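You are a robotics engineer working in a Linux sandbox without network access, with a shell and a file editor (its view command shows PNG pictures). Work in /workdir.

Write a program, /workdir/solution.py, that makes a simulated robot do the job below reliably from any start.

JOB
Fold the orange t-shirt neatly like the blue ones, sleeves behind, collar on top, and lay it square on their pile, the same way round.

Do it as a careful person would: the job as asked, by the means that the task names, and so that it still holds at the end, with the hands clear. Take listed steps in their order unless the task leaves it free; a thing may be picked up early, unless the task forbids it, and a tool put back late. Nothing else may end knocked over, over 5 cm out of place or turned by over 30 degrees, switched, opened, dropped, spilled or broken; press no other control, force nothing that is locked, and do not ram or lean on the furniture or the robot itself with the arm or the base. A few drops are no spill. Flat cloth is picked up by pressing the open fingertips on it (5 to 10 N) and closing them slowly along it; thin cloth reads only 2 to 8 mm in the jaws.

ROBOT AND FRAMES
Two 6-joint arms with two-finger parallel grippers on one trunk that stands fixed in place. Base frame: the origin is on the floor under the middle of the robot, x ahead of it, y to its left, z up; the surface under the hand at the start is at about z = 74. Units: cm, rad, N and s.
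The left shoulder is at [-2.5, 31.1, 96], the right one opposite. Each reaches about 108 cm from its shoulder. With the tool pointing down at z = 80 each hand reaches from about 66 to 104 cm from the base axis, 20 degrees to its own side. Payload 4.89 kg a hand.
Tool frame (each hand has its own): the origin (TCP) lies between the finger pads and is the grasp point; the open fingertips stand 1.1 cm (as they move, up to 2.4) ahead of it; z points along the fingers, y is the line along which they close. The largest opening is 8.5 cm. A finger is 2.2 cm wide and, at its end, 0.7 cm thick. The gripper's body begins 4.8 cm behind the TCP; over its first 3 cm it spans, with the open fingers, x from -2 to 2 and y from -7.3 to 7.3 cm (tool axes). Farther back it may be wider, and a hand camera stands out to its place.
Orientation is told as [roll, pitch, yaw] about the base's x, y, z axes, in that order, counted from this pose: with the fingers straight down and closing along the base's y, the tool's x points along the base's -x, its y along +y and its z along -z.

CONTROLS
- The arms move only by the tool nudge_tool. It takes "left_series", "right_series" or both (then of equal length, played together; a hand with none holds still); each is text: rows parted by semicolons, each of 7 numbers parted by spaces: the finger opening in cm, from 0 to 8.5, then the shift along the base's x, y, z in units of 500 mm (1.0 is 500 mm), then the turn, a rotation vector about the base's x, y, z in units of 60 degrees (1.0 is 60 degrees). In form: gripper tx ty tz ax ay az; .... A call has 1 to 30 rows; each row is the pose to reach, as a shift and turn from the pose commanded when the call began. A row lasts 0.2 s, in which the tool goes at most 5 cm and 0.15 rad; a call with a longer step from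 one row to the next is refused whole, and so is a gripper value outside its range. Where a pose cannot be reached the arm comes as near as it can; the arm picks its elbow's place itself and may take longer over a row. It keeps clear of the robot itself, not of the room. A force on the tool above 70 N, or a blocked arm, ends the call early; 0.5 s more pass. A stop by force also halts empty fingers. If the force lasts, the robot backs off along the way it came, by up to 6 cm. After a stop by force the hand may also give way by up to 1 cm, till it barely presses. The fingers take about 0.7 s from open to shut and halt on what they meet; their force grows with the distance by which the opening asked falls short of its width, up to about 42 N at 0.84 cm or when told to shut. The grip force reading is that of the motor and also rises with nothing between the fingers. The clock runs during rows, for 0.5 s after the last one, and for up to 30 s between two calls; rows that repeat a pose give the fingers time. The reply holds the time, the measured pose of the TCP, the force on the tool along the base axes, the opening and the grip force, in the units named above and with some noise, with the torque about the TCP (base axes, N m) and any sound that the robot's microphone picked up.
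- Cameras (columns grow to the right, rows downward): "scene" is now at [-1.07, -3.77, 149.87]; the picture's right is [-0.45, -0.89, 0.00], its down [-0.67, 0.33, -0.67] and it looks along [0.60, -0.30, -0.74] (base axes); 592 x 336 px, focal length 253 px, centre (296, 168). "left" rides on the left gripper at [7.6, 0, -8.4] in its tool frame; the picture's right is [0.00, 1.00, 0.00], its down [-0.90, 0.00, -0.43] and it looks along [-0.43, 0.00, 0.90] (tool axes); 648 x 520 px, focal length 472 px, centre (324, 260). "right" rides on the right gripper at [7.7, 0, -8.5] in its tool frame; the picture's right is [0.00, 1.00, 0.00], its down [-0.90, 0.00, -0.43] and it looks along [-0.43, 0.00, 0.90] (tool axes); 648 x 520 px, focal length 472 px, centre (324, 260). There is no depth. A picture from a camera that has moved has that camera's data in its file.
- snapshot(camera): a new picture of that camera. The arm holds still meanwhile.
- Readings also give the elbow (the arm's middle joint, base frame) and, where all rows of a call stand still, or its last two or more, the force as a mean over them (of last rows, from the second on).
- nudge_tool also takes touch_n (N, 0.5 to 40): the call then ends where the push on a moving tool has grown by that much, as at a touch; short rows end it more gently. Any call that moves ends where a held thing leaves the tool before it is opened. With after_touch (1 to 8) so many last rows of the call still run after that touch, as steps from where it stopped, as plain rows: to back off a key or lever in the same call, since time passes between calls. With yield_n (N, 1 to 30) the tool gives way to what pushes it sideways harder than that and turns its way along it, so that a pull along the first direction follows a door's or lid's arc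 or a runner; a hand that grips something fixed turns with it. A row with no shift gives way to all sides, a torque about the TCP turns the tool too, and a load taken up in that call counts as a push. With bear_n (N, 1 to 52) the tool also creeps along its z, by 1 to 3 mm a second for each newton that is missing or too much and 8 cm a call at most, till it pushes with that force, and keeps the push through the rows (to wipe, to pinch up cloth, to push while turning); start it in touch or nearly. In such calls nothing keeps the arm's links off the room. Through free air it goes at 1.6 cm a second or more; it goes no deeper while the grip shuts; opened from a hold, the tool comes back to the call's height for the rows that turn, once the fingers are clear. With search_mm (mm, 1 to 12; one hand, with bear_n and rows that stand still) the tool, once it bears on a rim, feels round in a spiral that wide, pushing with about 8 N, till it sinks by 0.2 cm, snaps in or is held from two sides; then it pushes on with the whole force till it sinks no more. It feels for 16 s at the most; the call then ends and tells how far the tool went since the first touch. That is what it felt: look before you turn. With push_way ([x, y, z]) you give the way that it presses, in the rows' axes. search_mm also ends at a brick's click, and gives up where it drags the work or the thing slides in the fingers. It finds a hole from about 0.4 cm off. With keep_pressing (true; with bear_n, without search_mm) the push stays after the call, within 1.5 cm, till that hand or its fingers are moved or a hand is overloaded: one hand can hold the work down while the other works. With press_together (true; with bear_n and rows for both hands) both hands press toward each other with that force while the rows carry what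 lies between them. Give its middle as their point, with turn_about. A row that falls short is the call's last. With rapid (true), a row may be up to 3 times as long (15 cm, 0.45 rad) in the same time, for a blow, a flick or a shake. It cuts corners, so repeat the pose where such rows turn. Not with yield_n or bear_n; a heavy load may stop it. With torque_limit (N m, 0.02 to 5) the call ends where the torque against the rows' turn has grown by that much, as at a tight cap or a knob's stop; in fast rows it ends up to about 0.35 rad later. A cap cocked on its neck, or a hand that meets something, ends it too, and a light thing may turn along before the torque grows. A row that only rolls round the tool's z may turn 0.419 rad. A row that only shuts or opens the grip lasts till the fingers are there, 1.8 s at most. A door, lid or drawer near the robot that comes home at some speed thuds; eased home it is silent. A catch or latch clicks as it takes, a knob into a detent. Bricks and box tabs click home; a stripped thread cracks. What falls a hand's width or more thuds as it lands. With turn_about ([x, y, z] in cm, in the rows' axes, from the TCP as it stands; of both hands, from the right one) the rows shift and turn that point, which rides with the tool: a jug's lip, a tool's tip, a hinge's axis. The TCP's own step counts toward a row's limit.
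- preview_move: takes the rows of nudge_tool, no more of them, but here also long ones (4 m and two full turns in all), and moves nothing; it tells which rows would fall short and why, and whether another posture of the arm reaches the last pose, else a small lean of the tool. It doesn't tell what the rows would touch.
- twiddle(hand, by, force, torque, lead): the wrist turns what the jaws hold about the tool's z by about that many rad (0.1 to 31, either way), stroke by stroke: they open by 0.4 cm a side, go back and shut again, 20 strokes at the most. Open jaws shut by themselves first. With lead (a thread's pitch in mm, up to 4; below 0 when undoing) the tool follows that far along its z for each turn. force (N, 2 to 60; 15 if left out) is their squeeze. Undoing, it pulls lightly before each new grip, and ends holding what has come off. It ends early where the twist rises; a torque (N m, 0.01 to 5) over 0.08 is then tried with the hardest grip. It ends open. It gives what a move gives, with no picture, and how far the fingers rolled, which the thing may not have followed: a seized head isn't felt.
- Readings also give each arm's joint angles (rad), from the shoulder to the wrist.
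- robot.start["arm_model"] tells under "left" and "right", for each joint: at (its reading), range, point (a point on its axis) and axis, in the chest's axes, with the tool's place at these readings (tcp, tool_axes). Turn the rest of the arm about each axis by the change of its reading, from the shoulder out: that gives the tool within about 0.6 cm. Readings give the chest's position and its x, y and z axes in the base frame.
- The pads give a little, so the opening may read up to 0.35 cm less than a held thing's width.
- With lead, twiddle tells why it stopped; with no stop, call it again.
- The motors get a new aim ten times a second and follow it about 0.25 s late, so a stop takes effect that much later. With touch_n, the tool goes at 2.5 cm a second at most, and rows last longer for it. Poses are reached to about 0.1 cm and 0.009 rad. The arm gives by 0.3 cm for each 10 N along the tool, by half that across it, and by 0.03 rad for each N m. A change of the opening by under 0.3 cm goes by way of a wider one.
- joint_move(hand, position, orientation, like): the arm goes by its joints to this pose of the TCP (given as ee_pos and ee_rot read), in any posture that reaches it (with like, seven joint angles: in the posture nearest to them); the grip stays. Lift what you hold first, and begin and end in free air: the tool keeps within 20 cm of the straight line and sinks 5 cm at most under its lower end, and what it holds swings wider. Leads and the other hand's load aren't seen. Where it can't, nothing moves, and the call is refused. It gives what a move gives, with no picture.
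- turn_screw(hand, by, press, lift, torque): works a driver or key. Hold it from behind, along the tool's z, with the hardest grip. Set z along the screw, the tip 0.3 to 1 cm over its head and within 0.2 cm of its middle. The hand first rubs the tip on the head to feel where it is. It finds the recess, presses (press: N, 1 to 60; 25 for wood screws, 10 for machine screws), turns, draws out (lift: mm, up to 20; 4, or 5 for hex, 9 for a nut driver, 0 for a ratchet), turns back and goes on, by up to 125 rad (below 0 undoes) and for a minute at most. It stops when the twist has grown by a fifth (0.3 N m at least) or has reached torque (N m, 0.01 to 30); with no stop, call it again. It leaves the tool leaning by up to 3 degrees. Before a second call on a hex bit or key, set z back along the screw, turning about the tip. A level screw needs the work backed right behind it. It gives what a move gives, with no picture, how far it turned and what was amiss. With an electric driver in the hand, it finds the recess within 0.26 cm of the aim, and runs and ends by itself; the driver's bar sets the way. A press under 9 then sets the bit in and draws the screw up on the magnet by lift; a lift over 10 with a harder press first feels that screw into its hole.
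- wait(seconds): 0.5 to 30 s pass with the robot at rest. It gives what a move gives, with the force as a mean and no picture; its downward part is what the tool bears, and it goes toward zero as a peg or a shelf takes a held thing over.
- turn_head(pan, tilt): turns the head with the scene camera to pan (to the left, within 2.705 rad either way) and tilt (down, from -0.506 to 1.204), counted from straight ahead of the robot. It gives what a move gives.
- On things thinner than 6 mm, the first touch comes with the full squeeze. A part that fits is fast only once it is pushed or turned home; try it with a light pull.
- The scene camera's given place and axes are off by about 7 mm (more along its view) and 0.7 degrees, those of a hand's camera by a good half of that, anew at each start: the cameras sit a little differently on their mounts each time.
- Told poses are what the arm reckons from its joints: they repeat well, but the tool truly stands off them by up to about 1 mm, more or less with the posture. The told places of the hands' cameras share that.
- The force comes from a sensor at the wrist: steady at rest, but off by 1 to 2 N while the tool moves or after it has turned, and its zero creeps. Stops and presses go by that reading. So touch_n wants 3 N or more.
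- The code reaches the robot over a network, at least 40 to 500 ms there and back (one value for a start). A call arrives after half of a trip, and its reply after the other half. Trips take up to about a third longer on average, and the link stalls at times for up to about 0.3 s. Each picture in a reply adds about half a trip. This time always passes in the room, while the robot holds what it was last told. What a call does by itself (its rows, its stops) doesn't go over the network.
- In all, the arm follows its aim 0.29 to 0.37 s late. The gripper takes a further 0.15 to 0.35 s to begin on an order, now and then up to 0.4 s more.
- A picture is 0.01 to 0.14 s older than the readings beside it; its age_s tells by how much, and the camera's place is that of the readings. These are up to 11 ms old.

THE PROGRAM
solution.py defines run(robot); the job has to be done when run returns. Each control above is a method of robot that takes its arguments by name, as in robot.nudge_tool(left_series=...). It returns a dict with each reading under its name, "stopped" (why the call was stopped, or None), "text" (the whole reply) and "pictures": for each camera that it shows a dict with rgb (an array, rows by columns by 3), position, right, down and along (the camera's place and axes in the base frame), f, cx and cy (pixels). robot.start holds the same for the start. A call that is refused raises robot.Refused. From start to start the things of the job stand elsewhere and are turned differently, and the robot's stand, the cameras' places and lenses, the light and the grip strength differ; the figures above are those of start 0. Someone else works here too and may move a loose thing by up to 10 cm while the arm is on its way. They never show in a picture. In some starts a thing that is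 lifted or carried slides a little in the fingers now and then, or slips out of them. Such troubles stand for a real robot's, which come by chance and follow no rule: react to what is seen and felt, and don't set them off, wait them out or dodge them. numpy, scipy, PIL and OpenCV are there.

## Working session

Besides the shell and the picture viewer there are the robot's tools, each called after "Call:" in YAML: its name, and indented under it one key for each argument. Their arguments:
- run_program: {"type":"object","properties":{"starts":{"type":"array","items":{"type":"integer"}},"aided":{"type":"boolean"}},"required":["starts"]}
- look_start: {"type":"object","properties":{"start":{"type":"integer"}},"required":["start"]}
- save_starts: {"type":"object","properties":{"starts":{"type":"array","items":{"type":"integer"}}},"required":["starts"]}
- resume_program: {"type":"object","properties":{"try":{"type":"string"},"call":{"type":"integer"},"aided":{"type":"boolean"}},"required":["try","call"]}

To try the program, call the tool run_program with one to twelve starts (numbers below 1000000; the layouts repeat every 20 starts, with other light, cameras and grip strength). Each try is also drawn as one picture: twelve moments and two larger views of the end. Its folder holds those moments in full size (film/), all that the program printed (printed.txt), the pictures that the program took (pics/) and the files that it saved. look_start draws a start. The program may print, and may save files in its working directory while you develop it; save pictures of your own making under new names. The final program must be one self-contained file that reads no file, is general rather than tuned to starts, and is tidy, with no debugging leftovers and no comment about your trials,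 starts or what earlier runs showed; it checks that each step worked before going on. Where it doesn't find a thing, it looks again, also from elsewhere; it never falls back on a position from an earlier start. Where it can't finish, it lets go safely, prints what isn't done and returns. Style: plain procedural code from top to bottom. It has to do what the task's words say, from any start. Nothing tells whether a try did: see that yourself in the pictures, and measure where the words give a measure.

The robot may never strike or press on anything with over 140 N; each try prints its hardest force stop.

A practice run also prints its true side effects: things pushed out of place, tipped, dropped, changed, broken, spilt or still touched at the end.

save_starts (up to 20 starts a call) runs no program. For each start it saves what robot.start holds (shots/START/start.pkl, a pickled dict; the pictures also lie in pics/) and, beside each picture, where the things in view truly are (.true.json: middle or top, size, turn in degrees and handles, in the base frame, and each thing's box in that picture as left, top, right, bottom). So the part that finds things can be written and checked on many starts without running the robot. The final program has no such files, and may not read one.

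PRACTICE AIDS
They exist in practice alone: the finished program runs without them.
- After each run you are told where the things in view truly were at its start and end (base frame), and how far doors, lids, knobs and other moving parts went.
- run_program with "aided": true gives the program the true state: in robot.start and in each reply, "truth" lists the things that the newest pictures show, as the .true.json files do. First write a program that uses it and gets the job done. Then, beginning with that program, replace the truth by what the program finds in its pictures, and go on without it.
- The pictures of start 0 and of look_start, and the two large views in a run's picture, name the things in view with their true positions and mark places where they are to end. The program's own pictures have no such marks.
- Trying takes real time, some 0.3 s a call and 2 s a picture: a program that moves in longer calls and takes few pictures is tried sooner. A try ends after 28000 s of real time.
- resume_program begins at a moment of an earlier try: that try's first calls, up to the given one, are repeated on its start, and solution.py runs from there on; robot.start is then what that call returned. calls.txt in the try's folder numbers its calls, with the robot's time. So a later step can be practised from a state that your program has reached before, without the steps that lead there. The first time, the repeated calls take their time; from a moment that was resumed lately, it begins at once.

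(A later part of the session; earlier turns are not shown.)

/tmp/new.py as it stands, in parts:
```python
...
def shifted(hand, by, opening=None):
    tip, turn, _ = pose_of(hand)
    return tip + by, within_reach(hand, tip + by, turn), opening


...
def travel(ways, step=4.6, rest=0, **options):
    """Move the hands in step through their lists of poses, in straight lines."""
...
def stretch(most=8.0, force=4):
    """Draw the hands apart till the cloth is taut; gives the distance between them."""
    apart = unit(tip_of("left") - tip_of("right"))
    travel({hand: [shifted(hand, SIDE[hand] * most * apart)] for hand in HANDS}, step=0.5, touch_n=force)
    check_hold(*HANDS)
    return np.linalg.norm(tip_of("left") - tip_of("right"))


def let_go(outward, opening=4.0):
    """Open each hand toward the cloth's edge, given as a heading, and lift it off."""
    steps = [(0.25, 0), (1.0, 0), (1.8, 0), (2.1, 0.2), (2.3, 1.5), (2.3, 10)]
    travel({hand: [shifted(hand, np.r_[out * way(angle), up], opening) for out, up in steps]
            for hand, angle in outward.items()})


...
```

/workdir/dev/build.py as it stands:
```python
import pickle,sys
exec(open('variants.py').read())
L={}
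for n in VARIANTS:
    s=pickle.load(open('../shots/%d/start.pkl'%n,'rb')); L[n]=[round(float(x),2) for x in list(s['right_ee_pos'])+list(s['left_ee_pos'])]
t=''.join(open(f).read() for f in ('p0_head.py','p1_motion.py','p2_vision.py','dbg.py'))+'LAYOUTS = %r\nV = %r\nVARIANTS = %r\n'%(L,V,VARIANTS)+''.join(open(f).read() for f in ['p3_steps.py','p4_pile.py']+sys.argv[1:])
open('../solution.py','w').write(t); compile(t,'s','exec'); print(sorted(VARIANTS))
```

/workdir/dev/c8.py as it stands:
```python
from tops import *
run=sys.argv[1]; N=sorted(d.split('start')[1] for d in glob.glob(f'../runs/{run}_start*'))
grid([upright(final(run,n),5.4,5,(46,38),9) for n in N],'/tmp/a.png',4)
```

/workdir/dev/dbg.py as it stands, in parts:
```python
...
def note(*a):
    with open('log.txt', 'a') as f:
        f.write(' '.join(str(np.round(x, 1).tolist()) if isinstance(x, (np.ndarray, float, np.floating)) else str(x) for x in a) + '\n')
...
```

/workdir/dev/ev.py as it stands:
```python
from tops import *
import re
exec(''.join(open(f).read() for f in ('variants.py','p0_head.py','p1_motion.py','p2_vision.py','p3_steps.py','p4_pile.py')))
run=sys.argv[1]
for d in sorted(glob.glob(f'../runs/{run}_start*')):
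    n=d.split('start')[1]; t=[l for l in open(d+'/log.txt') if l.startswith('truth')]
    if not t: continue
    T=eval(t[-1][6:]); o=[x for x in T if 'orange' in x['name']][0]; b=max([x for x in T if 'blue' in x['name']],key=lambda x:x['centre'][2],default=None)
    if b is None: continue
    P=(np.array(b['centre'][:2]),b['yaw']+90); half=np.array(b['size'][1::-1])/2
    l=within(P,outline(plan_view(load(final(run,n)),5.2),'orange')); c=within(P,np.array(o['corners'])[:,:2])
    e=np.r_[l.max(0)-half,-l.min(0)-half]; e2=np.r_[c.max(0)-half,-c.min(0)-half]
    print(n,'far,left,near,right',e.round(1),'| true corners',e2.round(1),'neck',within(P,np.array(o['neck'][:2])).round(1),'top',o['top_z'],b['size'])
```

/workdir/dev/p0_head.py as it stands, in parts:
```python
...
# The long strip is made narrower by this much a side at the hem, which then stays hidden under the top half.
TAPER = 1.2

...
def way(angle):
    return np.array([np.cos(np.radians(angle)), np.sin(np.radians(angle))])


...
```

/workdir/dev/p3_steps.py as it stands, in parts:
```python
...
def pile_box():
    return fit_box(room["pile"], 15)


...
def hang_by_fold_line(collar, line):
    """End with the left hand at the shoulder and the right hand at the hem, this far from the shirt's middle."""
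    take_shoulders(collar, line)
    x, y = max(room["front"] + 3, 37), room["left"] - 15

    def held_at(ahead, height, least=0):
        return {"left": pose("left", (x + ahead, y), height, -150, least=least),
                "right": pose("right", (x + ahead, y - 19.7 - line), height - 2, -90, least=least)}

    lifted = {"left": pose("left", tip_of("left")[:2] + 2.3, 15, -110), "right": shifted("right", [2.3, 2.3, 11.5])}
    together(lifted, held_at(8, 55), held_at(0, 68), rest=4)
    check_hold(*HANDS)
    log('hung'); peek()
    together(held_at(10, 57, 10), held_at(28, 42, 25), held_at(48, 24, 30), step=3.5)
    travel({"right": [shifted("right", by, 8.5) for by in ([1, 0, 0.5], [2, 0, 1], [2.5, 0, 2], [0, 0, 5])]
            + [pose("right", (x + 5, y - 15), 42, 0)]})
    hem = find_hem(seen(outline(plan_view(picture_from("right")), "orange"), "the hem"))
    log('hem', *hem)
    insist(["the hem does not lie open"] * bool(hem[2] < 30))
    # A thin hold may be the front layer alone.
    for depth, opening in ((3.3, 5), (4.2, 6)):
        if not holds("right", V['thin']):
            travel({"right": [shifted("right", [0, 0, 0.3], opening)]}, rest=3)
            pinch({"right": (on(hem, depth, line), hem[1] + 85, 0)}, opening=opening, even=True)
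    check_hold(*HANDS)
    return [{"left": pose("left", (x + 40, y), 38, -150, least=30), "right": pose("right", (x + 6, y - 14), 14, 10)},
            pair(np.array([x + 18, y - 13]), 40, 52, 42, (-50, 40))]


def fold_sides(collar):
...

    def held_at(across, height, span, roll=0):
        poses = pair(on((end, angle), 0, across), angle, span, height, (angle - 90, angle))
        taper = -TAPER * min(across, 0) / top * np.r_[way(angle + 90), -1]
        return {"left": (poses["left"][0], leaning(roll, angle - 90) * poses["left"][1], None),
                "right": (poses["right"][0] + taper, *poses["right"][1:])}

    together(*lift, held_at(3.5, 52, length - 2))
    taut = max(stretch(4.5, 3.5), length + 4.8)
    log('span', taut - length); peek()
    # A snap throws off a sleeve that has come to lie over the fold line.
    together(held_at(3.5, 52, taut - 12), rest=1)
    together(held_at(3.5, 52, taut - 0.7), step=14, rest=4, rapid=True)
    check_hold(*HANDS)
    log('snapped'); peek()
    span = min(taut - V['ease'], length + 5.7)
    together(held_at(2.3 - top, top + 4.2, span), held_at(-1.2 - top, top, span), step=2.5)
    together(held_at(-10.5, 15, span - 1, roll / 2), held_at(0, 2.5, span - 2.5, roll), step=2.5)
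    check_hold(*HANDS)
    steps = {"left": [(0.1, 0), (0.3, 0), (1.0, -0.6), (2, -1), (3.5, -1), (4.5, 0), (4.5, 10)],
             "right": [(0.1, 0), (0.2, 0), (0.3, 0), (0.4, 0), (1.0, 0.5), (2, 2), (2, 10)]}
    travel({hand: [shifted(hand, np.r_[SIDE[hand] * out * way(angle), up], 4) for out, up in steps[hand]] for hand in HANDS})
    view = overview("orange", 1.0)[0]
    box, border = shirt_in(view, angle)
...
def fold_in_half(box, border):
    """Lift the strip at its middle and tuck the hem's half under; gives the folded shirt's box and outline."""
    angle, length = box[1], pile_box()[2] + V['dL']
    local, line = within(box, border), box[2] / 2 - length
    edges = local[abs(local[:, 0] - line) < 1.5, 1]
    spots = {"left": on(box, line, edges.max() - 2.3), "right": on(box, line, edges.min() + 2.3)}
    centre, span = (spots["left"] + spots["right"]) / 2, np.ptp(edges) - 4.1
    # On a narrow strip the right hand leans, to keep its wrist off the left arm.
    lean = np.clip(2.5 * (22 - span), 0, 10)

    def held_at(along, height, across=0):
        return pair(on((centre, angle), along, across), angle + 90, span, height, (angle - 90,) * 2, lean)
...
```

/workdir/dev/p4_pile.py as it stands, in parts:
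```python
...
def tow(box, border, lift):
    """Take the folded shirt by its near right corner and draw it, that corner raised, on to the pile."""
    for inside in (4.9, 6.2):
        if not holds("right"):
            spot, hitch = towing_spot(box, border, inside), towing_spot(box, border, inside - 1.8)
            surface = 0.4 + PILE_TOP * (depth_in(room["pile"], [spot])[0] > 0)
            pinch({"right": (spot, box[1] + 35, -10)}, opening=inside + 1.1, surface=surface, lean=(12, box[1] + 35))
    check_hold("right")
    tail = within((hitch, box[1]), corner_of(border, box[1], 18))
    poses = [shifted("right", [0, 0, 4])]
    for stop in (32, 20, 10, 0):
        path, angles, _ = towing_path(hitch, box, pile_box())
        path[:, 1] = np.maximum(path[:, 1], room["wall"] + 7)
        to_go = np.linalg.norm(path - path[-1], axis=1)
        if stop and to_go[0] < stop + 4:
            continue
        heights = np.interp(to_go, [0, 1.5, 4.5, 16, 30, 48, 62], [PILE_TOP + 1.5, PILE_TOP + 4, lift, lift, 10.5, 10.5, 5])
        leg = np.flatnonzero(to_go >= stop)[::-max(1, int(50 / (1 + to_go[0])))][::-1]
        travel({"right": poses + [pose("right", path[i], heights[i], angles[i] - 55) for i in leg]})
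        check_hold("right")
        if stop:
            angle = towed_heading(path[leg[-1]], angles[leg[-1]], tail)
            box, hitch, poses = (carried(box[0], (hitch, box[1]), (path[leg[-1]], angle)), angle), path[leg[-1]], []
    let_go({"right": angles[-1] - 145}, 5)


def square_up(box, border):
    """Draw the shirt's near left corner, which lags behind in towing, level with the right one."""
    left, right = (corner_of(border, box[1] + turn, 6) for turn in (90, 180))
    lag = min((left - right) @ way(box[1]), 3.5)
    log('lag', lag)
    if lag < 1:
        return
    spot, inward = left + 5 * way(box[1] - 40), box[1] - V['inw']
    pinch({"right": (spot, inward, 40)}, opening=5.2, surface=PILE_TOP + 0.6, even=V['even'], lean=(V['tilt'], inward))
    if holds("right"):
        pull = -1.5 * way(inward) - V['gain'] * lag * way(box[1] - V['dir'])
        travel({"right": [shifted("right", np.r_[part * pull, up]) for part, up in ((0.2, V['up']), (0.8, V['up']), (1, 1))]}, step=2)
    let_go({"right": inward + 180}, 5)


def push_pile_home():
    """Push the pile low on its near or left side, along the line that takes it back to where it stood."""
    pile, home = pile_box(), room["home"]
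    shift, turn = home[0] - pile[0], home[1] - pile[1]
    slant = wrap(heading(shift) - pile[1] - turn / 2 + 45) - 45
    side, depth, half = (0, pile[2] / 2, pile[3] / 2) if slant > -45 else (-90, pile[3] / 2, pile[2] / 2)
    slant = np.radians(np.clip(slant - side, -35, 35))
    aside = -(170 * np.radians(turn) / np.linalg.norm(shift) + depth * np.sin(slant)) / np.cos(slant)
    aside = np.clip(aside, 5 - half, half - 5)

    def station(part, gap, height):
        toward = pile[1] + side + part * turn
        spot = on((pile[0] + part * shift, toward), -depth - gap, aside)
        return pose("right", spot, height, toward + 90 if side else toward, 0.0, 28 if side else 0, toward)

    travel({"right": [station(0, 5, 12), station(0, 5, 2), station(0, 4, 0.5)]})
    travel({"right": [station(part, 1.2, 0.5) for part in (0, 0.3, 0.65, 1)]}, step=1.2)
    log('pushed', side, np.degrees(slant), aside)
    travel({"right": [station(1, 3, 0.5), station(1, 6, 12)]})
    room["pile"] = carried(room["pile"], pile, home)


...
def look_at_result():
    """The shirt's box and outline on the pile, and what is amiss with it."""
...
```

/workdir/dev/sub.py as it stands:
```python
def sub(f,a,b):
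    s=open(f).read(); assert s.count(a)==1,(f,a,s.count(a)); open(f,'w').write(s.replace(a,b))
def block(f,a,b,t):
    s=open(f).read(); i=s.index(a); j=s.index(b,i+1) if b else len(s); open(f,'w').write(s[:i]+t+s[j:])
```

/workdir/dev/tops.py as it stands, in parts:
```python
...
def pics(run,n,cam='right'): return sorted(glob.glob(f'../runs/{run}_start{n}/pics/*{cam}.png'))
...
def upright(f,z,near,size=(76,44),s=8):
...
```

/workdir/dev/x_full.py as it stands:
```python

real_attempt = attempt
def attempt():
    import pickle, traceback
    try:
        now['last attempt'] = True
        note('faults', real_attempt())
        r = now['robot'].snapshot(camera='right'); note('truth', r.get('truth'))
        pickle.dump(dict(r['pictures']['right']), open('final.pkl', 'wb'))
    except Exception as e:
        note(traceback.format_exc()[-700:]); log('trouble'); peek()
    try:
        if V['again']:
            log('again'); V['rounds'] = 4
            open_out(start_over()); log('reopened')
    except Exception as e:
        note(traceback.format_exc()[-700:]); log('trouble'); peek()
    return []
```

```bash
cd /workdir/dev; grep "^truth" ../runs/028_start41/log.txt | cut -c1-900; mkdir -p old28; cp p?_*.py variants.py old28/; cat > /tmp/e.py <<'E'
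from sub import *
f='p3_steps.py'
sub(f,"    taut = max(stretch(4.5, 3.5), length + 4.8)\n","    taut = max(stretch(4.5, 3.5), length + 3)\n")
sub(f,"min(taut - V['ease'], length + 5.7)","min(taut - V['ease'], length + 6)")
sub(f,"((3.3, 5), (4.2, 6))","((3.1, 5), (4, 5.5))")
sub(f,'''    angle, length = box[1], pile_box()[2] + V['dL']
''','''    # The crease is set a little aslant, as towing the shirt by a corner shears it the other way.
    angle, length = box[1] + V['skew'], pile_box()[2] + V['dL']
    box = (box[0], angle, *box[2:])
''')
sub('p0_head.py','TAPER = 1.2','TAPER = 1.5')
f='p4_pile.py'
block(f,'def square_up(','def push_pile_home','')
sub(f,'''    square_up(box, border)
    note(look_at_result()[2])
''','')
sub(f,'''    let_go({"right": angles[-1] - 145}, 5)''','''    if V['back']:
        travel({"right": [shifted("right", np.r_[V['back'] * way(angles[-1] + 10), 0])]}, step=0.6)
    let_go({"right": angles[-1] - 145}, 5)''')
E
PYTHONPATH=. python3 /tmp/e.py; cat > variants.py <<'E'
V=dict(rounds=6,beside=9,dB=2.0,dtop=2.5,bite=3.3,aside=8.5,ease=0.6,dL=0.9,again=0,thin=0.28,skew=2,d=3,back=0)
def var(s,d,b): return dict(skew=s,d=round(d+0.72*s,1),back=b)
VARIANTS={40:var(2,1.3,0),41:var(2,2.3,1.5),42:var(3.5,1.3,1.5),44:var(3.5,2.3,0),45:var(2,1.3,1.5),48:var(2,2.3,0),
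52:var(3.5,2.3,1.5),53:var(3.5,1.3,0),54:var(3.5,1.8,0),55:var(2,1.8,1.5),56:var(2,1.8,0),58:var(3.5,1.8,1.5)}
E
python3 final.py; python3 m2.py 0 5 2>&1 | tail; python3 build.py x_full.py
```

```text
truth [{'name': 'orange t-shirt', 'centre': [48.1, -82.9, 79.1], 'corners': [[33.8, -68.9, 78.2], [32.5, -95.7, 80.2], [63.8, -97.0, 78.5], [65.6, -69.4, 79.8]], 'top_z': 81.3, 'own_corners': [[61.3, -78.5, 78.9], [61.0, -89.9, 78.8], [55.5, -82.3, 78.4], [54.0, -88.8, 79.5]], 'lies_open': 0.3, 'neck': [68.2, -80.7, 78.3]}, {'name': 'folded blue t-shirt', 'centre': [50.3, -82.8, 76.9], 'size': [28.6, 37.2, 2.0], 'yaw': -87.0, 'tilt': 0, 'foot_top_z': [76.0, 77.9]}, {'name': 'rusty roadside barrier', 'centre': [65.5, 36.3, 75.2], 'size': [14.4, 3.6, 2.4], 'yaw': -86.0, 'tilt': 0, 'foot_top_z': [74.0, 76.4]}]
1006 lines; longest 126
0 The shirt lies folded on the pile.
5 The shirt lies folded on the pile.
[40, 41, 42, 44, 45, 48, 52, 53, 54, 55, 56, 58]
```

Call:
run_program:
  starts: [40,41,42,44,45,48,52,53,54,55,56,58]
  aided: true

```text
start 40: the program ran to its end; ended at 209 s after 86 calls; force stops 0; side effects: none; picture: runs/029_start40/film.png
truly, at the start (base frame, cm): orange t-shirt middle [54.3, -30.1, 78.4], its own corners (two of the hem, then the upper outer ends) [[44.9, -29.7, 74.4], [55.6, -28.4, 74.2], [44.6, -41.8, 75.2], [48.3, -23.3, 74.1]], the middle of its top edge [64.9, -34.8, 74.4], 12% lying open; green rag middle [67.7, 2.6, 76.1], its own corners [[68.2, 8.7, 74.2], [59.5, 5.1, 74.2], [75.1, 4.7, 76.4], [77.9, 3.9, 74.1]], 24% lying open
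truly, at the end (base frame, cm): orange t-shirt middle [50.1, -89.5, 79.1], its own corners (two of the hem, then the upper outer ends) [[62.9, -85.1, 78.6], [63.0, -91.5, 78.9], [58.0, -86.1, 78.8], [59.1, -95.2, 79.7]], the middle of its top edge [68.1, -86.0, 78.1], 28% lying open; rusty roadside barrier middle [65.5, 31.3, 75.2], turned -86.0 degrees; folded blue t-shirt middle [51.5, -89.6, 76.9], turned -82.0 degrees
The shirt lies folded on the pile.

start 41: the program ran to its end; ended at 234 s after 87 calls; force stops 0; side effects: none; picture: runs/029_start41/film.png
truly, at the start (base frame, cm): orange t-shirt middle [49.5, -25.3, 78.4], its own corners (two of the hem, then the upper outer ends) [[40.5, -22.5, 74.4], [51.2, -23.9, 74.2], [37.2, -34.1, 75.2], [45.4, -17.1, 74.1]], the middle of its top edge [58.5, -32.5, 74.4], 12% lying open; folded blue t-shirt middle [51.0, -82.7, 76.9], turned -86.0 degrees; green rag middle [67.7, 7.6, 76.1], its own corners [[68.1, 13.7, 74.2], [59.5, 10.1, 74.2], [75.1, 9.7, 76.4], [77.9, 8.9, 74.1]], 24% lying open; folded blue t-shirt middle [52.6, -81.7, 74.9], turned -88.0 degrees
truly, at the end (base frame, cm): orange t-shirt middle [50.2, -83.4, 79.2], its own corners (two of the hem, then the upper outer ends) [[62.4, -82.0, 78.3], [60.1, -85.5, 78.8], [57.7, -83.1, 78.4], [57.0, -92.2, 80.4]], the middle of its top edge [69.8, -81.1, 77.7], 28% lying open; folded blue t-shirt middle [50.3, -82.8, 76.9], turned -87.0 degrees; rusty roadside barrier middle [65.5, 36.3, 75.2], turned -86.0 degrees
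The shirt lies folded on the pile.

start 42: the program ran to its end; ended at 212 s after 87 calls; force stops 0; side effects: none; picture: runs/029_start42/film.png
truly, at the start (base frame, cm): orange t-shirt middle [59.8, -34.7, 78.4], its own corners (two of the hem, then the upper outer ends) [[50.4, -35.8, 74.5], [60.9, -32.8, 74.2], [52.1, -47.8, 75.2], [52.8, -28.9, 74.1]], the middle of its top edge [71.0, -37.7, 74.4], 12% lying open; green rag middle [72.7, 2.6, 76.1], its own corners [[73.2, 8.7, 74.2], [64.5, 5.1, 74.2], [80.1, 4.7, 76.4], [82.9, 3.9, 74.1]], 24% lying open; folded blue t-shirt middle [58.2, -85.6, 76.9], turned -94.0 degrees; folded blue t-shirt middle [59.8, -85.8, 74.9], turned -96.0 degrees
truly, at the end (base frame, cm): orange t-shirt middle [55.7, -85.3, 79.2], its own corners (two of the hem, then the upper outer ends) [[66.3, -82.5, 78.9], [69.5, -90.0, 78.8], [62.3, -84.2, 78.8], [64.7, -90.6, 79.4]], the middle of its top edge [74.9, -87.8, 78.1], 30% lying open; folded blue t-shirt middle [57.1, -86.0, 76.9], turned -94.0 degrees
The shirt lies folded on the pile.

start 44: the program ran to its end; ended at 223 s after 86 calls; force stops 0; side effects: none; picture: runs/029_start44/film.png
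truly, at the start (base frame, cm): orange t-shirt middle [47.0, -30.1, 78.4], its own corners (two of the hem, then the upper outer ends) [[37.7, -31.8, 74.4], [47.9, -28.1, 74.2], [40.1, -43.7, 75.2], [39.6, -24.8, 74.1]], the middle of its top edge [58.3, -32.3, 74.4], 12% lying open; green rag middle [57.7, 7.6, 76.1], its own corners [[58.1, 13.7, 74.2], [49.5, 10.1, 74.2], [65.1, 9.7, 76.4], [67.9, 8.9, 74.1]], 24% lying open
truly, at the end (base frame, cm): orange t-shirt middle [40.1, -81.4, 79.1], its own corners (two of the hem, then the upper outer ends) [[49.5, -76.8, 78.6], [53.1, -81.1, 79.0], [47.8, -77.2, 79.3], [48.8, -86.0, 80.3]], the middle of its top edge [59.8, -78.9, 78.1], 29% lying open; rusty roadside barrier middle [55.5, 36.3, 75.2], turned -86.0 degrees; green rag middle [57.7, 7.6, 76.1], its own corners [[58.1, 13.7, 74.2], [49.5, 10.1, 74.2], [65.1, 9.7, 76.4], [67.9, 8.9, 74.1]], 24% lying open; folded blue t-shirt middle [42.5, -80.6, 76.9], turned -80.0 degrees
The shirt lies folded on the pile.

start 45: the program ran to its end; ended at 236 s after 87 calls; force stops 0; side effects: none; picture: runs/029_start45/film.png
truly, at the start (base frame, cm): orange t-shirt middle [54.7, -27.7, 78.4], its own corners (two of the hem, then the upper outer ends) [[45.3, -27.3, 74.4], [56.0, -26.0, 74.2], [45.0, -39.4, 75.2], [48.7, -20.9, 74.1]], the middle of its top edge [65.3, -32.4, 74.4], 12% lying open; folded blue t-shirt middle [53.6, -69.4, 76.9], turned -100.0 degrees; folded blue t-shirt middle [55.1, -69.2, 74.9], turned -102.0 degrees; green rag middle [67.7, 12.6, 76.1], its own corners [[68.1, 18.7, 74.2], [59.5, 15.1, 74.2], [75.1, 14.7, 76.4], [77.9, 13.9, 74.1]], 24% lying open
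truly, at the end (base frame, cm): orange t-shirt middle [52.4, -67.4, 79.3], its own corners (two of the hem, then the upper outer ends) [[64.0, -56.7, 79.1], [63.9, -72.2, 78.6], [60.1, -70.7, 78.6], [60.2, -71.7, 79.0]], the middle of its top edge [71.3, -70.9, 78.5], 30% lying open; folded blue t-shirt middle [52.6, -69.4, 76.9], turned -100.0 degrees; green rag middle [67.7, 12.6, 76.1], its own corners [[68.2, 18.8, 74.1], [59.5, 15.1, 74.2], [76.0, 14.4, 76.5], [78.0, 14.5, 74.1]], 25% lying open
The shirt lies folded on the pile.

start 48: the program ran to its end; ended at 206 s after 86 calls; force stops 0; side effects: none; picture: runs/029_start48/film.png
truly, at the start (base frame, cm): orange t-shirt middle [48.2, -32.2, 78.4], its own corners (two of the hem, then the upper outer ends) [[38.8, -33.2, 74.4], [49.2, -30.3, 74.2], [40.3, -45.2, 75.2], [41.2, -26.3, 74.1]], the middle of its top edge [59.3, -35.3, 74.4], 12% lying open; green rag middle [57.7, 7.6, 76.1], its own corners [[58.1, 13.7, 74.2], [49.5, 10.1, 74.2], [65.1, 9.7, 76.4], [67.9, 8.9, 74.1]], 24% lying open; folded blue t-shirt middle [41.5, -84.5, 76.9], turned -95.0 degrees
truly, at the end (base frame, cm): orange t-shirt middle [39.0, -84.1, 79.3], its own corners (two of the hem, then the upper outer ends) [[50.0, -84.7, 78.5], [50.3, -88.4, 79.1], [47.1, -84.0, 79.3], [45.8, -90.4, 80.0]], the middle of its top edge [58.0, -86.7, 78.1], 29% lying open; rusty roadside barrier middle [55.5, 36.3, 75.2], turned -86.0 degrees; green rag middle [57.7, 7.6, 76.1], its own corners [[58.1, 13.7, 74.2], [49.5, 10.1, 74.2], [65.1, 9.7, 76.4], [67.9, 8.9, 74.1]], 24% lying open; folded blue t-shirt middle [41.1, -84.2, 76.9], turned -96.0 degrees
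The shirt lies folded on the pile.

start 52: the program ran to its end; ended at 82 s after 27 calls; force stops 0; side effects: work tee is still touched; picture: runs/029_start52/film.png
truly, at the start (base frame, cm): orange t-shirt middle [55.7, -36.8, 78.4], its own corners (two of the hem, then the upper outer ends) [[46.3, -35.6, 74.4], [57.1, -35.2, 74.2], [45.1, -47.7, 75.2], [50.3, -29.5, 74.1]], the middle of its top edge [65.8, -42.3, 74.4], 12% lying open; green rag middle [67.7, 2.6, 76.1], its own corners [[68.2, 8.7, 74.2], [59.5, 5.1, 74.2], [75.1, 4.7, 76.4], [77.9, 3.9, 74.1]], 24% lying open
truly, at the end (base frame, cm): orange t-shirt middle [39.0, -32.8, 112.3], its own corners (two of the hem, then the upper outer ends) [[50.4, -21.2, 76.9], [44.0, -52.7, 79.2], [31.3, -51.4, 127.3], [34.3, -15.3, 118.5]], the middle of its top edge [34.7, -30.4, 138.3], 12% lying open
The shirt lies folded on the pile.

start 53: the program ran to its end; ended at 231 s after 86 calls; force stops 0; side effects: none; picture: runs/029_start53/film.png
truly, at the start (base frame, cm): orange t-shirt middle [61.6, -23.8, 78.4], its own corners (two of the hem, then the upper outer ends) [[52.6, -20.9, 74.4], [63.3, -22.5, 74.2], [49.2, -32.5, 75.2], [57.6, -15.6, 74.1]], the middle of its top edge [70.6, -31.1, 74.4], 12% lying open; green rag middle [77.7, 7.6, 76.1], its own corners [[78.2, 13.6, 74.2], [69.5, 10.1, 74.2], [85.2, 9.7, 76.4], [87.9, 8.8, 74.1]], 24% lying open; folded blue t-shirt middle [61.2, -76.5, 76.9], turned -93.0 degrees; folded blue t-shirt middle [62.9, -76.6, 74.9], turned -96.0 degrees
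truly, at the end (base frame, cm): orange t-shirt middle [58.0, -74.2, 79.1], its own corners (two of the hem, then the upper outer ends) [[71.5, -70.2, 79.3], [72.3, -75.1, 78.9], [65.8, -71.8, 78.6], [65.1, -80.1, 79.3]], the middle of its top edge [75.3, -76.5, 78.1], 27% lying open; folded blue t-shirt middle [60.3, -75.2, 76.9], turned -98.0 degrees
The shirt lies folded on the pile.

start 54: the program ran to its end; ended at 229 s after 86 calls; force stops 0; side effects: none; picture: runs/029_start54/film.png
truly, at the start (base frame, cm): orange t-shirt middle [60.5, -29.4, 78.4], its own corners (two of the hem, then the upper outer ends) [[51.1, -28.8, 74.4], [61.9, -27.7, 74.2], [50.6, -40.9, 75.2], [54.7, -22.4, 74.1]], the middle of its top edge [71.0, -34.3, 74.4], 12% lying open; green rag middle [72.7, 2.6, 76.1], its own corners [[73.2, 8.7, 74.2], [64.5, 5.1, 74.2], [80.1, 4.7, 76.4], [82.9, 3.9, 74.1]], 24% lying open; folded blue t-shirt middle [56.5, -83.9, 76.9], turned -85.0 degrees; folded blue t-shirt middle [58.0, -82.8, 74.9], turned -87.0 degrees
truly, at the end (base frame, cm): orange t-shirt middle [54.1, -83.8, 79.1], its own corners (two of the hem, then the upper outer ends) [[64.5, -79.2, 78.6], [65.5, -84.6, 78.5], [61.7, -84.0, 79.5], [61.2, -86.4, 79.7]], the middle of its top edge [73.6, -84.5, 78.1], 31% lying open; folded blue t-shirt middle [55.3, -83.6, 76.9], turned -86.0 degrees
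The shirt lies folded on the pile.

start 55: the program ran to its end; ended at 214 s after 87 calls; force stops 0; side effects: none; picture: runs/029_start55/film.png
truly, at the start (base frame, cm): orange t-shirt middle [58.3, -43.0, 78.4], its own corners (two of the hem, then the upper outer ends) [[48.9, -41.9, 74.4], [59.7, -41.3, 74.2], [47.8, -54.0, 75.2], [52.7, -35.8, 74.1]], the middle of its top edge [68.5, -48.4, 74.4], 12% lying open; green rag middle [72.7, -2.4, 76.1], its own corners [[73.2, 3.7, 74.2], [64.5, 0.1, 74.2], [80.2, -0.3, 76.4], [82.9, -1.1, 74.1]], 24% lying open
truly, at the end (base frame, cm): orange t-shirt middle [55.2, -88.3, 79.1], its own corners (two of the hem, then the upper outer ends) [[65.1, -88.0, 78.9], [67.4, -92.3, 78.9], [61.8, -86.6, 80.4], [63.1, -93.1, 79.2]], the middle of its top edge [73.7, -92.2, 78.1], 29% lying open; folded blue t-shirt middle [56.1, -89.0, 76.9], turned -96.0 degrees
The shirt lies folded on the pile.

start 56: the program ran to its end; ended at 237 s after 86 calls; force stops 0; side effects: none; picture: runs/029_start56/film.png
truly, at the start (base frame, cm): orange t-shirt middle [47.7, -31.2, 78.4], its own corners (two of the hem, then the upper outer ends) [[38.2, -31.6, 74.4], [48.8, -29.3, 74.2], [39.1, -43.7, 75.2], [41.1, -24.9, 74.1]], the middle of its top edge [58.6, -34.9, 74.4], 12% lying open; green rag middle [62.7, 7.6, 76.1], its own corners [[63.1, 13.7, 74.2], [54.5, 10.1, 74.2], [70.1, 9.7, 76.4], [72.9, 8.9, 74.1]], 24% lying open; folded blue t-shirt middle [46.3, -84.4, 76.9], turned -96.0 degrees; folded blue t-shirt middle [47.9, -84.7, 74.9], turned -99.0 degrees
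truly, at the end (base frame, cm): orange t-shirt middle [45.0, -84.2, 79.2], its own corners (two of the hem, then the upper outer ends) [[58.2, -84.9, 78.9], [56.5, -89.8, 79.1], [50.7, -87.2, 79.4], [50.8, -92.0, 79.2]], the middle of its top edge [64.0, -86.8, 77.9], 30% lying open; rusty roadside barrier middle [60.5, 36.3, 75.2], turned -86.0 degrees; green rag middle [62.7, 7.3, 75.9], its own corners [[63.1, 13.9, 74.1], [54.5, 10.1, 74.2], [72.8, 4.1, 76.3], [72.9, 9.5, 74.1]], 28% lying open; folded blue t-shirt middle [45.4, -84.4, 76.9], turned -98.0 degrees
The shirt lies folded on the pile.

start 58: the program ran to its end; ended at 212 s after 87 calls; force stops 0; side effects: none; picture: runs/029_start58/film.png
truly, at the start (base frame, cm): orange t-shirt middle [51.5, -38.4, 78.4], its own corners (two of the hem, then the upper outer ends) [[42.0, -38.0, 74.4], [52.8, -36.7, 74.2], [41.8, -50.1, 75.2], [45.5, -31.6, 74.1]], the middle of its top edge [62.1, -43.1, 74.4], 12% lying open; green rag middle [62.7, 2.6, 76.1], its own corners [[63.2, 8.7, 74.2], [54.5, 5.1, 74.2], [70.1, 4.7, 76.4], [72.9, 3.9, 74.1]], 24% lying open
truly, at the end (base frame, cm): orange t-shirt middle [47.0, -84.5, 79.1], its own corners (two of the hem, then the upper outer ends) [[59.1, -79.1, 78.7], [61.0, -86.4, 78.4], [54.8, -80.0, 79.5], [55.2, -90.7, 80.5]], the middle of its top edge [65.2, -83.9, 78.1], 29% lying open; rusty roadside barrier middle [60.5, 31.3, 75.2], turned -86.0 degrees; folded blue t-shirt middle [48.2, -83.8, 76.9], turned -86.0 degrees; green rag middle [62.9, 3.0, 76.0], its own corners [[62.8, 10.6, 74.2], [54.6, 5.1, 74.2], [71.2, 4.5, 76.4], [73.0, 4.3, 74.1]], 25% lying open
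The shirt lies folded on the pile.
```

```bash
cd /workdir/dev; cp final_022.py ../solution.py; python3 sh.py 029; python3 ev.py 029; python3 w1.py 029 | head -15; python3 c8.py 029; grep -H -E "faults|trouble" ../runs/029*/log.txt | grep -v "faults \[\]" | cut -c1-200
```

```text
 40  54.0  68.9  66.3  25.0  -1.4   1.6   1.4   5.0   2.1 | 55.5  35.5  33.7  27.3   0.7  -0.6  -0.2   0.9  -1.0 |  9.7  36.3  34.0  28.1   3.7   4.6   1.6   2.3  -2.1
 41  49.9  69.3  67.2  25.7  -2.4  -2.2  -1.8   2.8   4.2 | 50.9  36.4  35.1  27.4   0.9  -0.8  -3.8   0.1   0.4 | -0.7  36.6  35.2  28.1   3.9   3.2   0.3  -0.0  -0.2
 42  60.4  68.5  66.3  25.2   1.4   3.9   2.2   0.0   3.5 | 60.7  36.4  34.6  27.3  -4.1   2.7   0.9  -3.4   2.7 | -1.5  36.1  34.8  28.2   0.6   7.3   2.7  -2.4   1.9
 44  50.3  68.9  66.4  24.7  -1.8   1.2  -1.3   1.6   4.2 | 50.2  36.8  35.0  26.9  -3.0   1.0   1.1  -1.6   1.5 | 12.5  37.7  35.8  28.0   1.9   3.2   3.9   0.0   0.2
 45  48.1  68.9  66.9  26.3  -5.9   2.0  -3.3   7.2   3.6 | 49.4  35.3  34.1  29.7  -0.7   3.6  -0.2   2.0  -1.3 | -9.3  36.1  34.3  30.1   5.4   9.3   2.5   1.4   0.1
 48  48.8  68.9  66.2  25.1  -1.3   1.7   0.3   2.2   2.3 | 51.0  36.9  35.0  27.4   0.3   2.7   1.7  -0.4   0.4 | -6.2  37.8  35.3  27.9   4.1   5.4   3.9   0.3  -0.1
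 53  61.6  69.3  66.2  24.6  -5.7   0.4  -1.9   5.8   2.7 | 62.2  35.9  33.4  27.4  -3.3   1.2  -2.7   0.4  -1.1 | -1.8  35.5  33.8  28.4   0.6   6.2   0.7   3.0  -2.8
 54  60.6  69.7  67.9  26.9  -0.1   2.2   0.5   3.2   2.6 | 61.9  37.0  35.3  29.7  -1.1   0.4   0.4  -0.8   0.5 |  2.7  37.8  35.8  30.3   3.3   6.2   3.4  -0.7   0.7
 55  61.2  69.0  66.6  26.0  -0.2   3.8   1.8   2.8   3.4 | 61.6  36.4  34.6  28.7  -0.3   3.6   0.3  -0.8   0.7 | -6.6  36.9  34.9  29.0   2.8   7.9   3.3  -1.0   1.9
 56  49.6  68.5  66.3  25.7  -2.9  -1.6  -0.0   3.5   2.3 | 54.4  36.1  34.3  28.5   0.4   1.6   3.0   0.2  -0.2 | -9.7  36.8  34.6  29.2   3.8   6.8   3.6   1.0  -0.5
 58  53.7  67.7  64.9  24.8  -3.8   0.2  -1.3   3.4   1.7 | 53.8  36.1  33.3  26.6  -3.0  -0.1  -1.1  -0.0  -0.2 |  4.2  35.8  33.6  27.7   0.1   3.1   1.6   2.6  -1.8
     head   len   mid   wid  near print collr  left right | head   len   mid   wid  near print collr  left right | head   len   mid   wid  near print collr  left right
avg  54.4  68.9  66.5  25.4  -2.2   1.2  -0.3   3.4   3.0 | 55.6  36.3  34.4  27.9  -1.2   1.4  -0.0  -0.3   0.2 | -0.6  36.7  34.7  28.6   2.7   5.8   2.5   0.6  -0.3
sd    5.3   0.5   0.7   0.7   2.2   1.8   1.6   1.9   0.8 |  4.9   0.5   0.7   1.0   1.7   1.5   1.8   1.3   1.1 |  7.0   0.8   0.7   0.8   1.6   2.0   1.2   1.6   1.4
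41 far,left,near,right [ 1.6 -0.3 -1.1  1.7] | true corners [ 0.2 -0.  -1.9  1.3] neck [19.6  0.7] top 82.0 [28.6, 37.2, 2.0]
42 far,left,near,right [-1.   0.6 -0.1  0.5] | true corners [-2.   0.4 -1.  -0.1] neck [17.9 -0.6] top 82.0 [28.6, 37.2, 2.0]
44 far,left,near,right [-1.   0.8  0.9  0.5] | true corners [-2.9 -1.7  0.3 -1.3] neck [17.3 -1.3] top 81.6 [28.6, 37.2, 2.0]
45 far,left,near,right [-0.   2.6 -1.2  0.6] | true corners [-1.7  1.1 -2.4 -1.9] neck [18.7  1.8] top 82.9 [28.6, 37.2, 2.0]
48 far,left,near,right [-0.6 -0.2  1.2  0.3] | true corners [-2.3 -0.9 -0.3 -0.1] neck [17.1 -0.7] top 82.0 [28.6, 37.2, 2.0]
53 far,left,near,right [-1.3  2.1  1.3 -0.4] | true corners [-4.  -0.1  0.9 -1.1] neck [15.   0.8] top 81.7 [28.6, 37.2, 2.0]
54 far,left,near,right [ 1.2  0.6 -0.2  1.8] | true corners [-1.4  0.6 -0.9  1. ] neck [18.2 -2.2] top 81.7 [28.6, 37.2, 2.0]
55 far,left,near,right [ 0.3  1.3 -0.4  0.1] | true corners [-2.7 -0.  -2.1 -1. ] neck [17.8 -1.3] top 81.8 [28.6, 37.2, 2.0]
56 far,left,near,right [ 1.6  0.3 -1.5  1.5] | true corners [ 0.2  0.3 -1.   1.5] neck [18.8  0.2] top 81.7 [28.6, 37.2, 2.0]
58 far,left,near,right [-0.2  0.4 -1.2  0.5] | true corners [-2.8 -1.8 -1.2  0.3] neck [17.  -1.3] top 81.4 [28.6, 37.2, 2.0]
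  run     n   lay pileW reach   pAl   pAc    w0    w1 tries   raw    t0   ten   shL   shR   prL   prR   Wsh   Wpr  Whem
   29    40     0  27.5  95.8  -6.0 -11.4  0.39  0.36     1   4.0   2.2   2.0  11.9  14.6  11.9  13.9  26.5  25.8  24.1
   29    41     1  27.7  93.2  -6.1 -11.7  0.36  0.32     1   5.5   4.1   3.2   9.2  16.6  10.6  15.7  25.7  26.2  25.3
   29    42     2  27.3 101.0  -5.9 -10.9  0.24  0.24     1   7.0   3.1   2.1  13.3  11.3  13.5  12.5  24.6  25.9  23.1
   29    44     4  27.6  87.5  -6.0 -11.7  0.33  0.40     1   7.0   3.3   2.3  12.5  11.9  13.3  12.1  24.4  25.5  24.4
   29    45     5  27.5  87.1  -6.0 -11.7  0.44  0.25     1   6.0   2.9   2.2  13.9  15.1  13.3  14.6  28.9  27.9  23.7
   29    48     8  27.6  87.4  -6.0 -11.7  0.32  0.45     1   5.9   3.2   2.7  12.5  13.3  12.6  13.2  25.8  25.9  24.0
   29    53    13  28.0  96.5  -6.0 -11.7  0.60  0.32     1   4.4   2.7   2.0  14.4  12.6  13.6  11.4  27.0  25.1  25.1
   29    54    14  28.0 102.0  -6.1 -10.9  0.25  0.25     1   6.5   3.0   2.6  14.1  13.8  14.6  13.4  27.9  28.0  25.2
   29    55    15  27.9  96.6  -6.1 -11.5  0.27  0.24     1   4.8   3.1   2.5  14.2  12.7  13.7  13.3  26.9  27.0  24.3
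   29    56    16  27.3  91.2  -5.8 -11.6  0.53  0.31     1   3.9   2.8   2.1  11.0  16.0  11.6  15.6  27.0  27.1  23.9
   29    58    18  27.2  95.9  -5.9 -11.1  0.67  0.40     1   2.9   2.8   2.3  12.7  13.1  12.8  12.4  25.8  25.2  25.1
 29.0  48.7   8.7  27.6  94.0  -6.0 -11.5   0.4   0.3   1.0   5.3   3.0   2.3  12.7  13.7  12.9  13.5  26.4  26.3  24.4
  0.0   6.3   6.3   0.3   5.0   0.1   0.3   0.1   0.1   0.0   1.3   0.4   0.4   1.5   1.6   1.1   1.3   1.3   1.0   0.7
  nan  0.37  0.37  0.37  0.29 -0.22  0.27 -0.07 -0.35   nan  0.16 -0.49 -0.47  1.00 -0.66  0.94 -0.66  0.35  0.15 -0.11 shL
../runs/029_start52/log.txt:    note('faults', real_attempt())
../runs/029_start52/log.txt:[  911  81.8] trouble        L [37.0, -19.2, 142.0] 0.08 [-1.9, -1.1, -2.5] R [37.0, -50.7, 140.0] 0.24 [-0.2, 2.2, -0.9]
numpy/lib/_function_base_impl.py:3065: RuntimeWarning: invalid value encountered in divide
  c /= stddev[:, None]
numpy/lib/_function_base_impl.py:3066: RuntimeWarning: invalid value encountered in divide
  c /= stddev[None, :]
```

View /tmp/a.png

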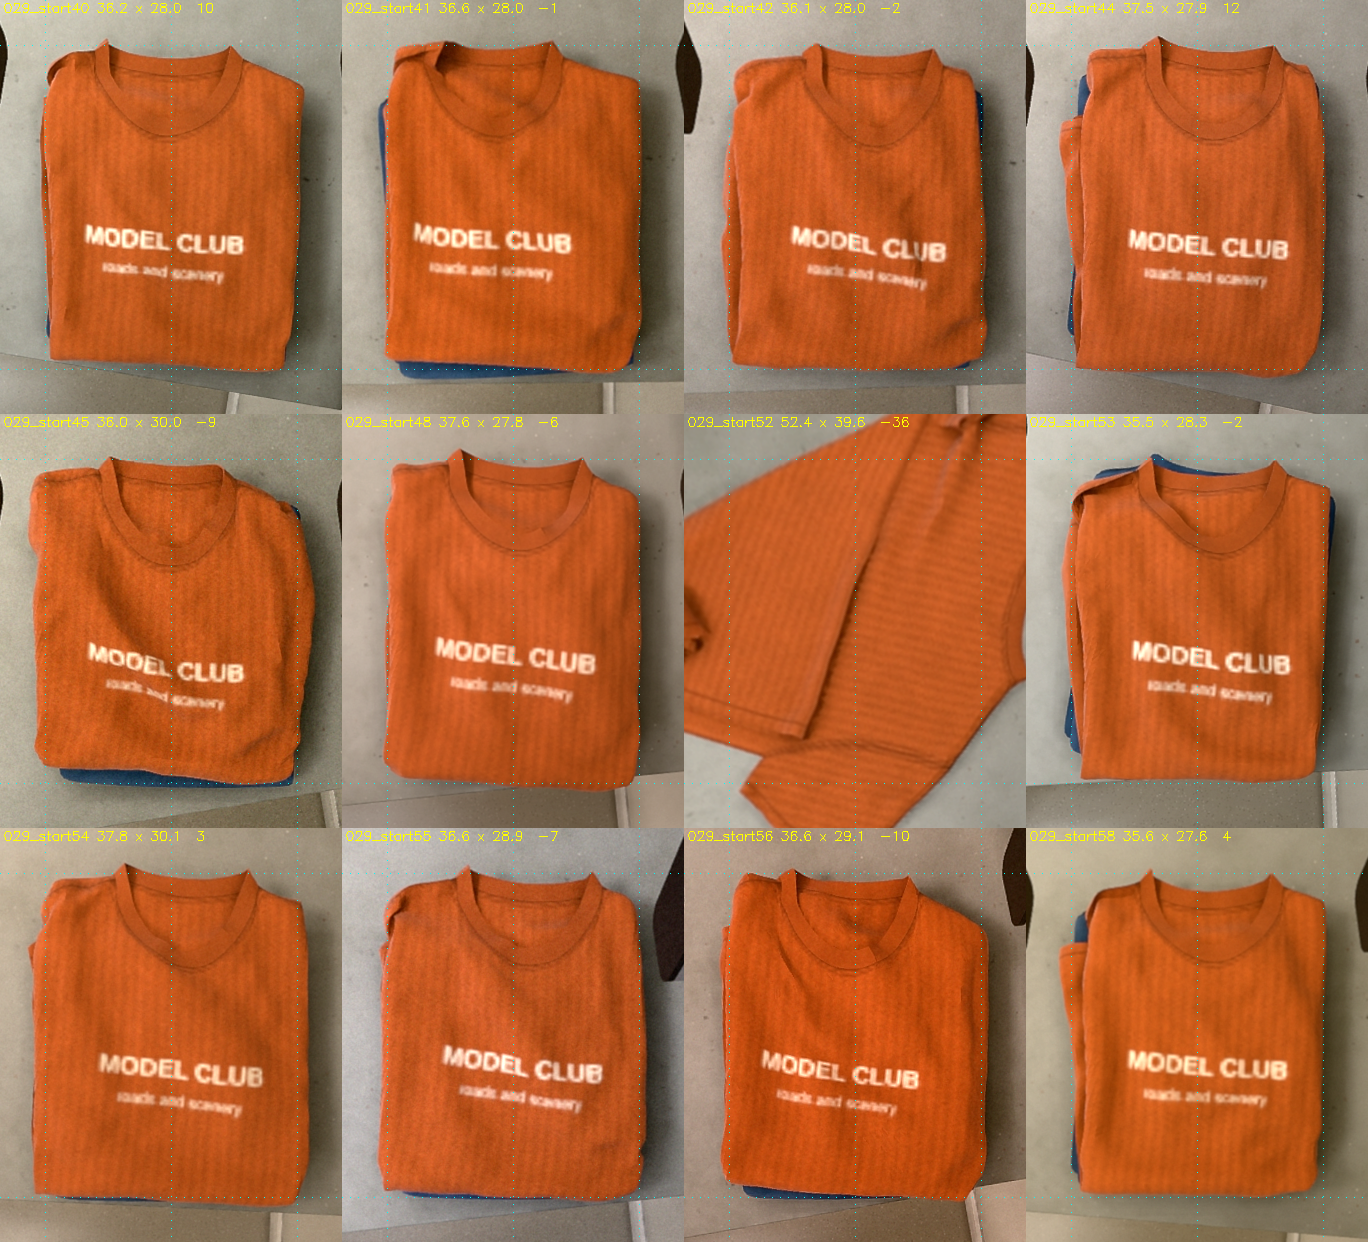

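```bash
cd /workdir/dev; cut -c1-175 ../runs/029_start52/log.txt | sed -n 9,14p;  cut -c1-175 ../runs/029_start45/log.txt | sed -n 9,32p; python3 - <<'E'
from tops import *
r1=np.hstack([upright(pics('029',45)[6],1,52,(76,38),6),upright(pics('029',45)[7],1.8,52,(76,38),6),upright(pics('029',41)[6],1,52,(76,38),6),upright(pics('029',58)[6],1,52,(76,38),6),upright(pics('029',58)[7],1.8,52,(76,38),6),upright(pics('029',44)[6],1,52,(76,38),6),upright(pics('029',44)[7],1.8,52,(76,38),6)])
S=pics('029',45,'scene')[2:4]+pics('029',52,'scene')[-1:]
r2=np.hstack([np.array(Image.open(f).convert('RGB').crop((120,0,480,240)).resize((532,355),Image.BICUBIC)) for f in S])
Image.fromarray(np.vstack([r1,np.clip(r2*1.4,0,255).astype('u1')])).save('/tmp/a.png')
E
for d in ../runs/02[0-9]_start*; do grep -E "\] (tried)" -B1 $d/log.txt 2>/dev/null| awk -v d=${d#../runs/} '{for(i=1;i<=NF;i++) if($i=="L"||$i=="R") s=s" "$(i+4); s=s" |"} END{if(s) printf "%s %s", d, s}'; grep -E "\] (hung|span)" $d/log.txt 2>/dev/null | awk '{for(i=1;i<=NF;i++) if($i=="L") s=s" "$(i+4)} END{if(s) print s; else print ""}'; done | awk '{m=9; for(i=2;i<=NF;i++) if($i!="|" && $i<m) m=$i; if(m<0.19) print}'
```

```text
[  668  62.0] collar         L [40.1, 24.0, 106.0] 8.48 [0.4, 0.9, 1.5] R [38.1, -36.1, 144.6] 8.53 [0.0, 2.8, 0.1] [55.5, -56.9] -141.3 3.0 1953.2 False
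[  736  73.3] pinch          L [52.9, -44.2, 74.5] 0.20 [0.8, -2.2, 7.7] R [76.0, -66.2, 74.2] 0.60 [-0.7, 3.1, 8.8] 1.2
[  785  75.5] tried          L [53.6, -43.3, 77.4] 0.16 [-0.2, 0.0, -0.3] R [76.6, -65.3, 77.2] 0.24 [0.1, 0.2, -0.5]
Traceback (most recent call last):
  File "solution.py", line 1060, in attempt
    note('faults', real_attempt())
[  732  59.8] collar         L [39.9, 24.0, 105.9] 8.51 [0.6, 0.4, -0.9] R [38.0, -36.0, 144.5] 8.47 [-3.1, -0.4, -0.6] [56.6, -43.7] -140.2 1.6 1904.6 False
[  811  71.3] pinch          L [53.7, -30.9, 74.2] 0.44 [-0.1, -1.6, 8.6] R [77.4, -52.6, 74.2] 0.55 [-4.4, -2.2, 7.9] 1.0
[  852  73.8] tried          L [54.4, -30.1, 77.2] 0.25 [0.1, 0.1, -1.2] R [78.0, -51.8, 77.3] 0.29 [-1.1, 0.3, -0.7]
[  941  80.5] hung           L [37.0, -8.4, 142.0] 0.25 [1.6, -1.9, 1.4] R [37.0, -39.9, 140.0] 0.29 [-2.1, 0.1, -0.6]
[ 1041  90.3] hem            L [85.0, -8.4, 98.0] 0.25 [0.3, -0.8, 2.6] R [42.0, -23.5, 116.0] 8.51 [1.8, 0.4, -0.1] [38.1, -24.7] 4.1 38.3
faults []
[ 1131 102.0] pinch          L [85.0, -8.4, 98.0] 0.25 [0.3, -1.2, 2.1] R [40.6, -12.7, 74.3] 0.76 [3.5, 1.2, 7.1] 0.3
[ 1215 110.4] span           L [75.4, 8.9, 126.1] 0.25 [-1.7, -2.0, 0.0] R [35.1, -42.3, 125.7] 0.68 [2.1, 2.3, -0.3] 6.0
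[ 1254 114.7] snapped        L [75.2, 8.7, 126.0] 0.25 [-1.4, -2.0, -0.7] R [35.5, -42.1, 126.0] 0.65 [1.4, 1.5, -0.2]
[ 1384 130.3] strip          L [40.0, 24.0, 106.0] 8.51 [0.1, 0.7, -0.5] R [38.0, -36.0, 144.6] 8.51 [-2.5, -0.4, 0.0] [66.9, -26.4] 48.1 68.9 26.3
[ 1384 130.3] measures       L [40.0, 24.0, 106.0] 8.51 [0.1, 0.7, -0.5] R [38.0, -36.0, 144.6] 8.51 [-2.5, -0.4, 0.0] 1.4 0.4 3.0 0.3 17.7
faults []
[ 1457 143.6] pinch          L [57.4, -21.1, 74.4] 0.65 [1.2, -0.3, 9.0] R [74.4, -35.3, 74.4] 0.65 [-2.3, -1.8, 8.0] 0.6
[ 1690 159.2] package        L [40.0, 23.9, 106.0] 8.51 [-0.3, 0.4, 0.4] R [67.0, -21.1, 118.0] 8.51 [0.4, 0.2, 1.1] [74.6, -18.6] 49.4 35.3 29.7
[ 1690 159.2] measures       L [40.0, 23.9, 106.0] 8.51 [-0.3, 0.4, 0.4] R [67.0, -21.1, 118.0] 8.51 [0.4, 0.2, 1.1] -1.3 1.7 0.9 0.8 17.5
faults []
[ 1694 164.0] pile           L [40.0, 24.1, 106.0] 8.51 [-0.5, -0.1, -0.4] R [52.1, -68.7, 118.1] 8.51 [-2.4, -1.2, 0.6] [53.0, -69.0] -10.5 35.6 27.5
swing -0.3 [13.8, -0.0] 30
[ 1711 176.0] swung          L [40.0, 24.1, 106.0] 8.51 [-0.7, 0.6, -0.4] R [65.2, -54.0, 77.5] 0.00 [-0.7, -6.1, 11.3] 0.8
[ 1713 177.7] expected       L [40.0, 24.1, 106.0] 8.51 [-0.4, 0.1, -0.1] R [65.0, -53.8, 87.1] 0.00 [-2.2, -0.1, 0.3] [52.2, -58.9] 19.5 35.6 27.5
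[ 1718 180.3] pile           L [40.0, 24.0, 106.0] 8.51 [-0.5, 0.4, -0.4] R [51.3, -59.2, 118.0] 8.51 [-0.3, -0.7, 0.4] [52.3, -57.9] 13.1 35.6 27.5
[ 1786 190.6] pinch          L [40.0, 24.1, 106.0] 8.51 [-0.6, 0.8, -0.5] R [74.3, -36.0, 74.5] 0.65 [-1.6, -2.8, 6.4] 1.0
[ 1902 197.7] watch          L [77.3, -6.9, 110.0] 8.51 [-0.8, 3.8, -5.5] R [65.4, -52.0, 84.2] 0.40 [-3.2, 0.1, -0.1] [65.5, -52.0] 35.0 -3.1 [32.6, 27.5] -1.0
[ 1981 202.6] watch          L [77.6, -11.2, 110.0] 8.51 [-1.1, 3.4, -5.3] R [57.0, -61.0, 85.5] 0.36 [-2.7, 0.3, -0.7] [57.0, -60.9] 22.6 -2.3 [32.6, 27.5] -0.1
020_start42  0.00 0.68 | 0.00 0.31 | 0.20 0.31 | 0.20 0.31 | 0.20 0.20
021_start42  0.14 0.31 | 0.14 0.31 |
028_start42  0.14 0.44 | 4.05 0.41 | 0.00 0.41 | 4.01 0.41 | 0.27 0.41 | 0.27 0.41 | 0.27 0.31
028_start52  0.16 0.28 | 3.96 0.24 | 0.24 0.24 | 0.24 0.24 | 0.24 0.24
029_start52  0.20 0.60 | 0.16 0.24 |
```

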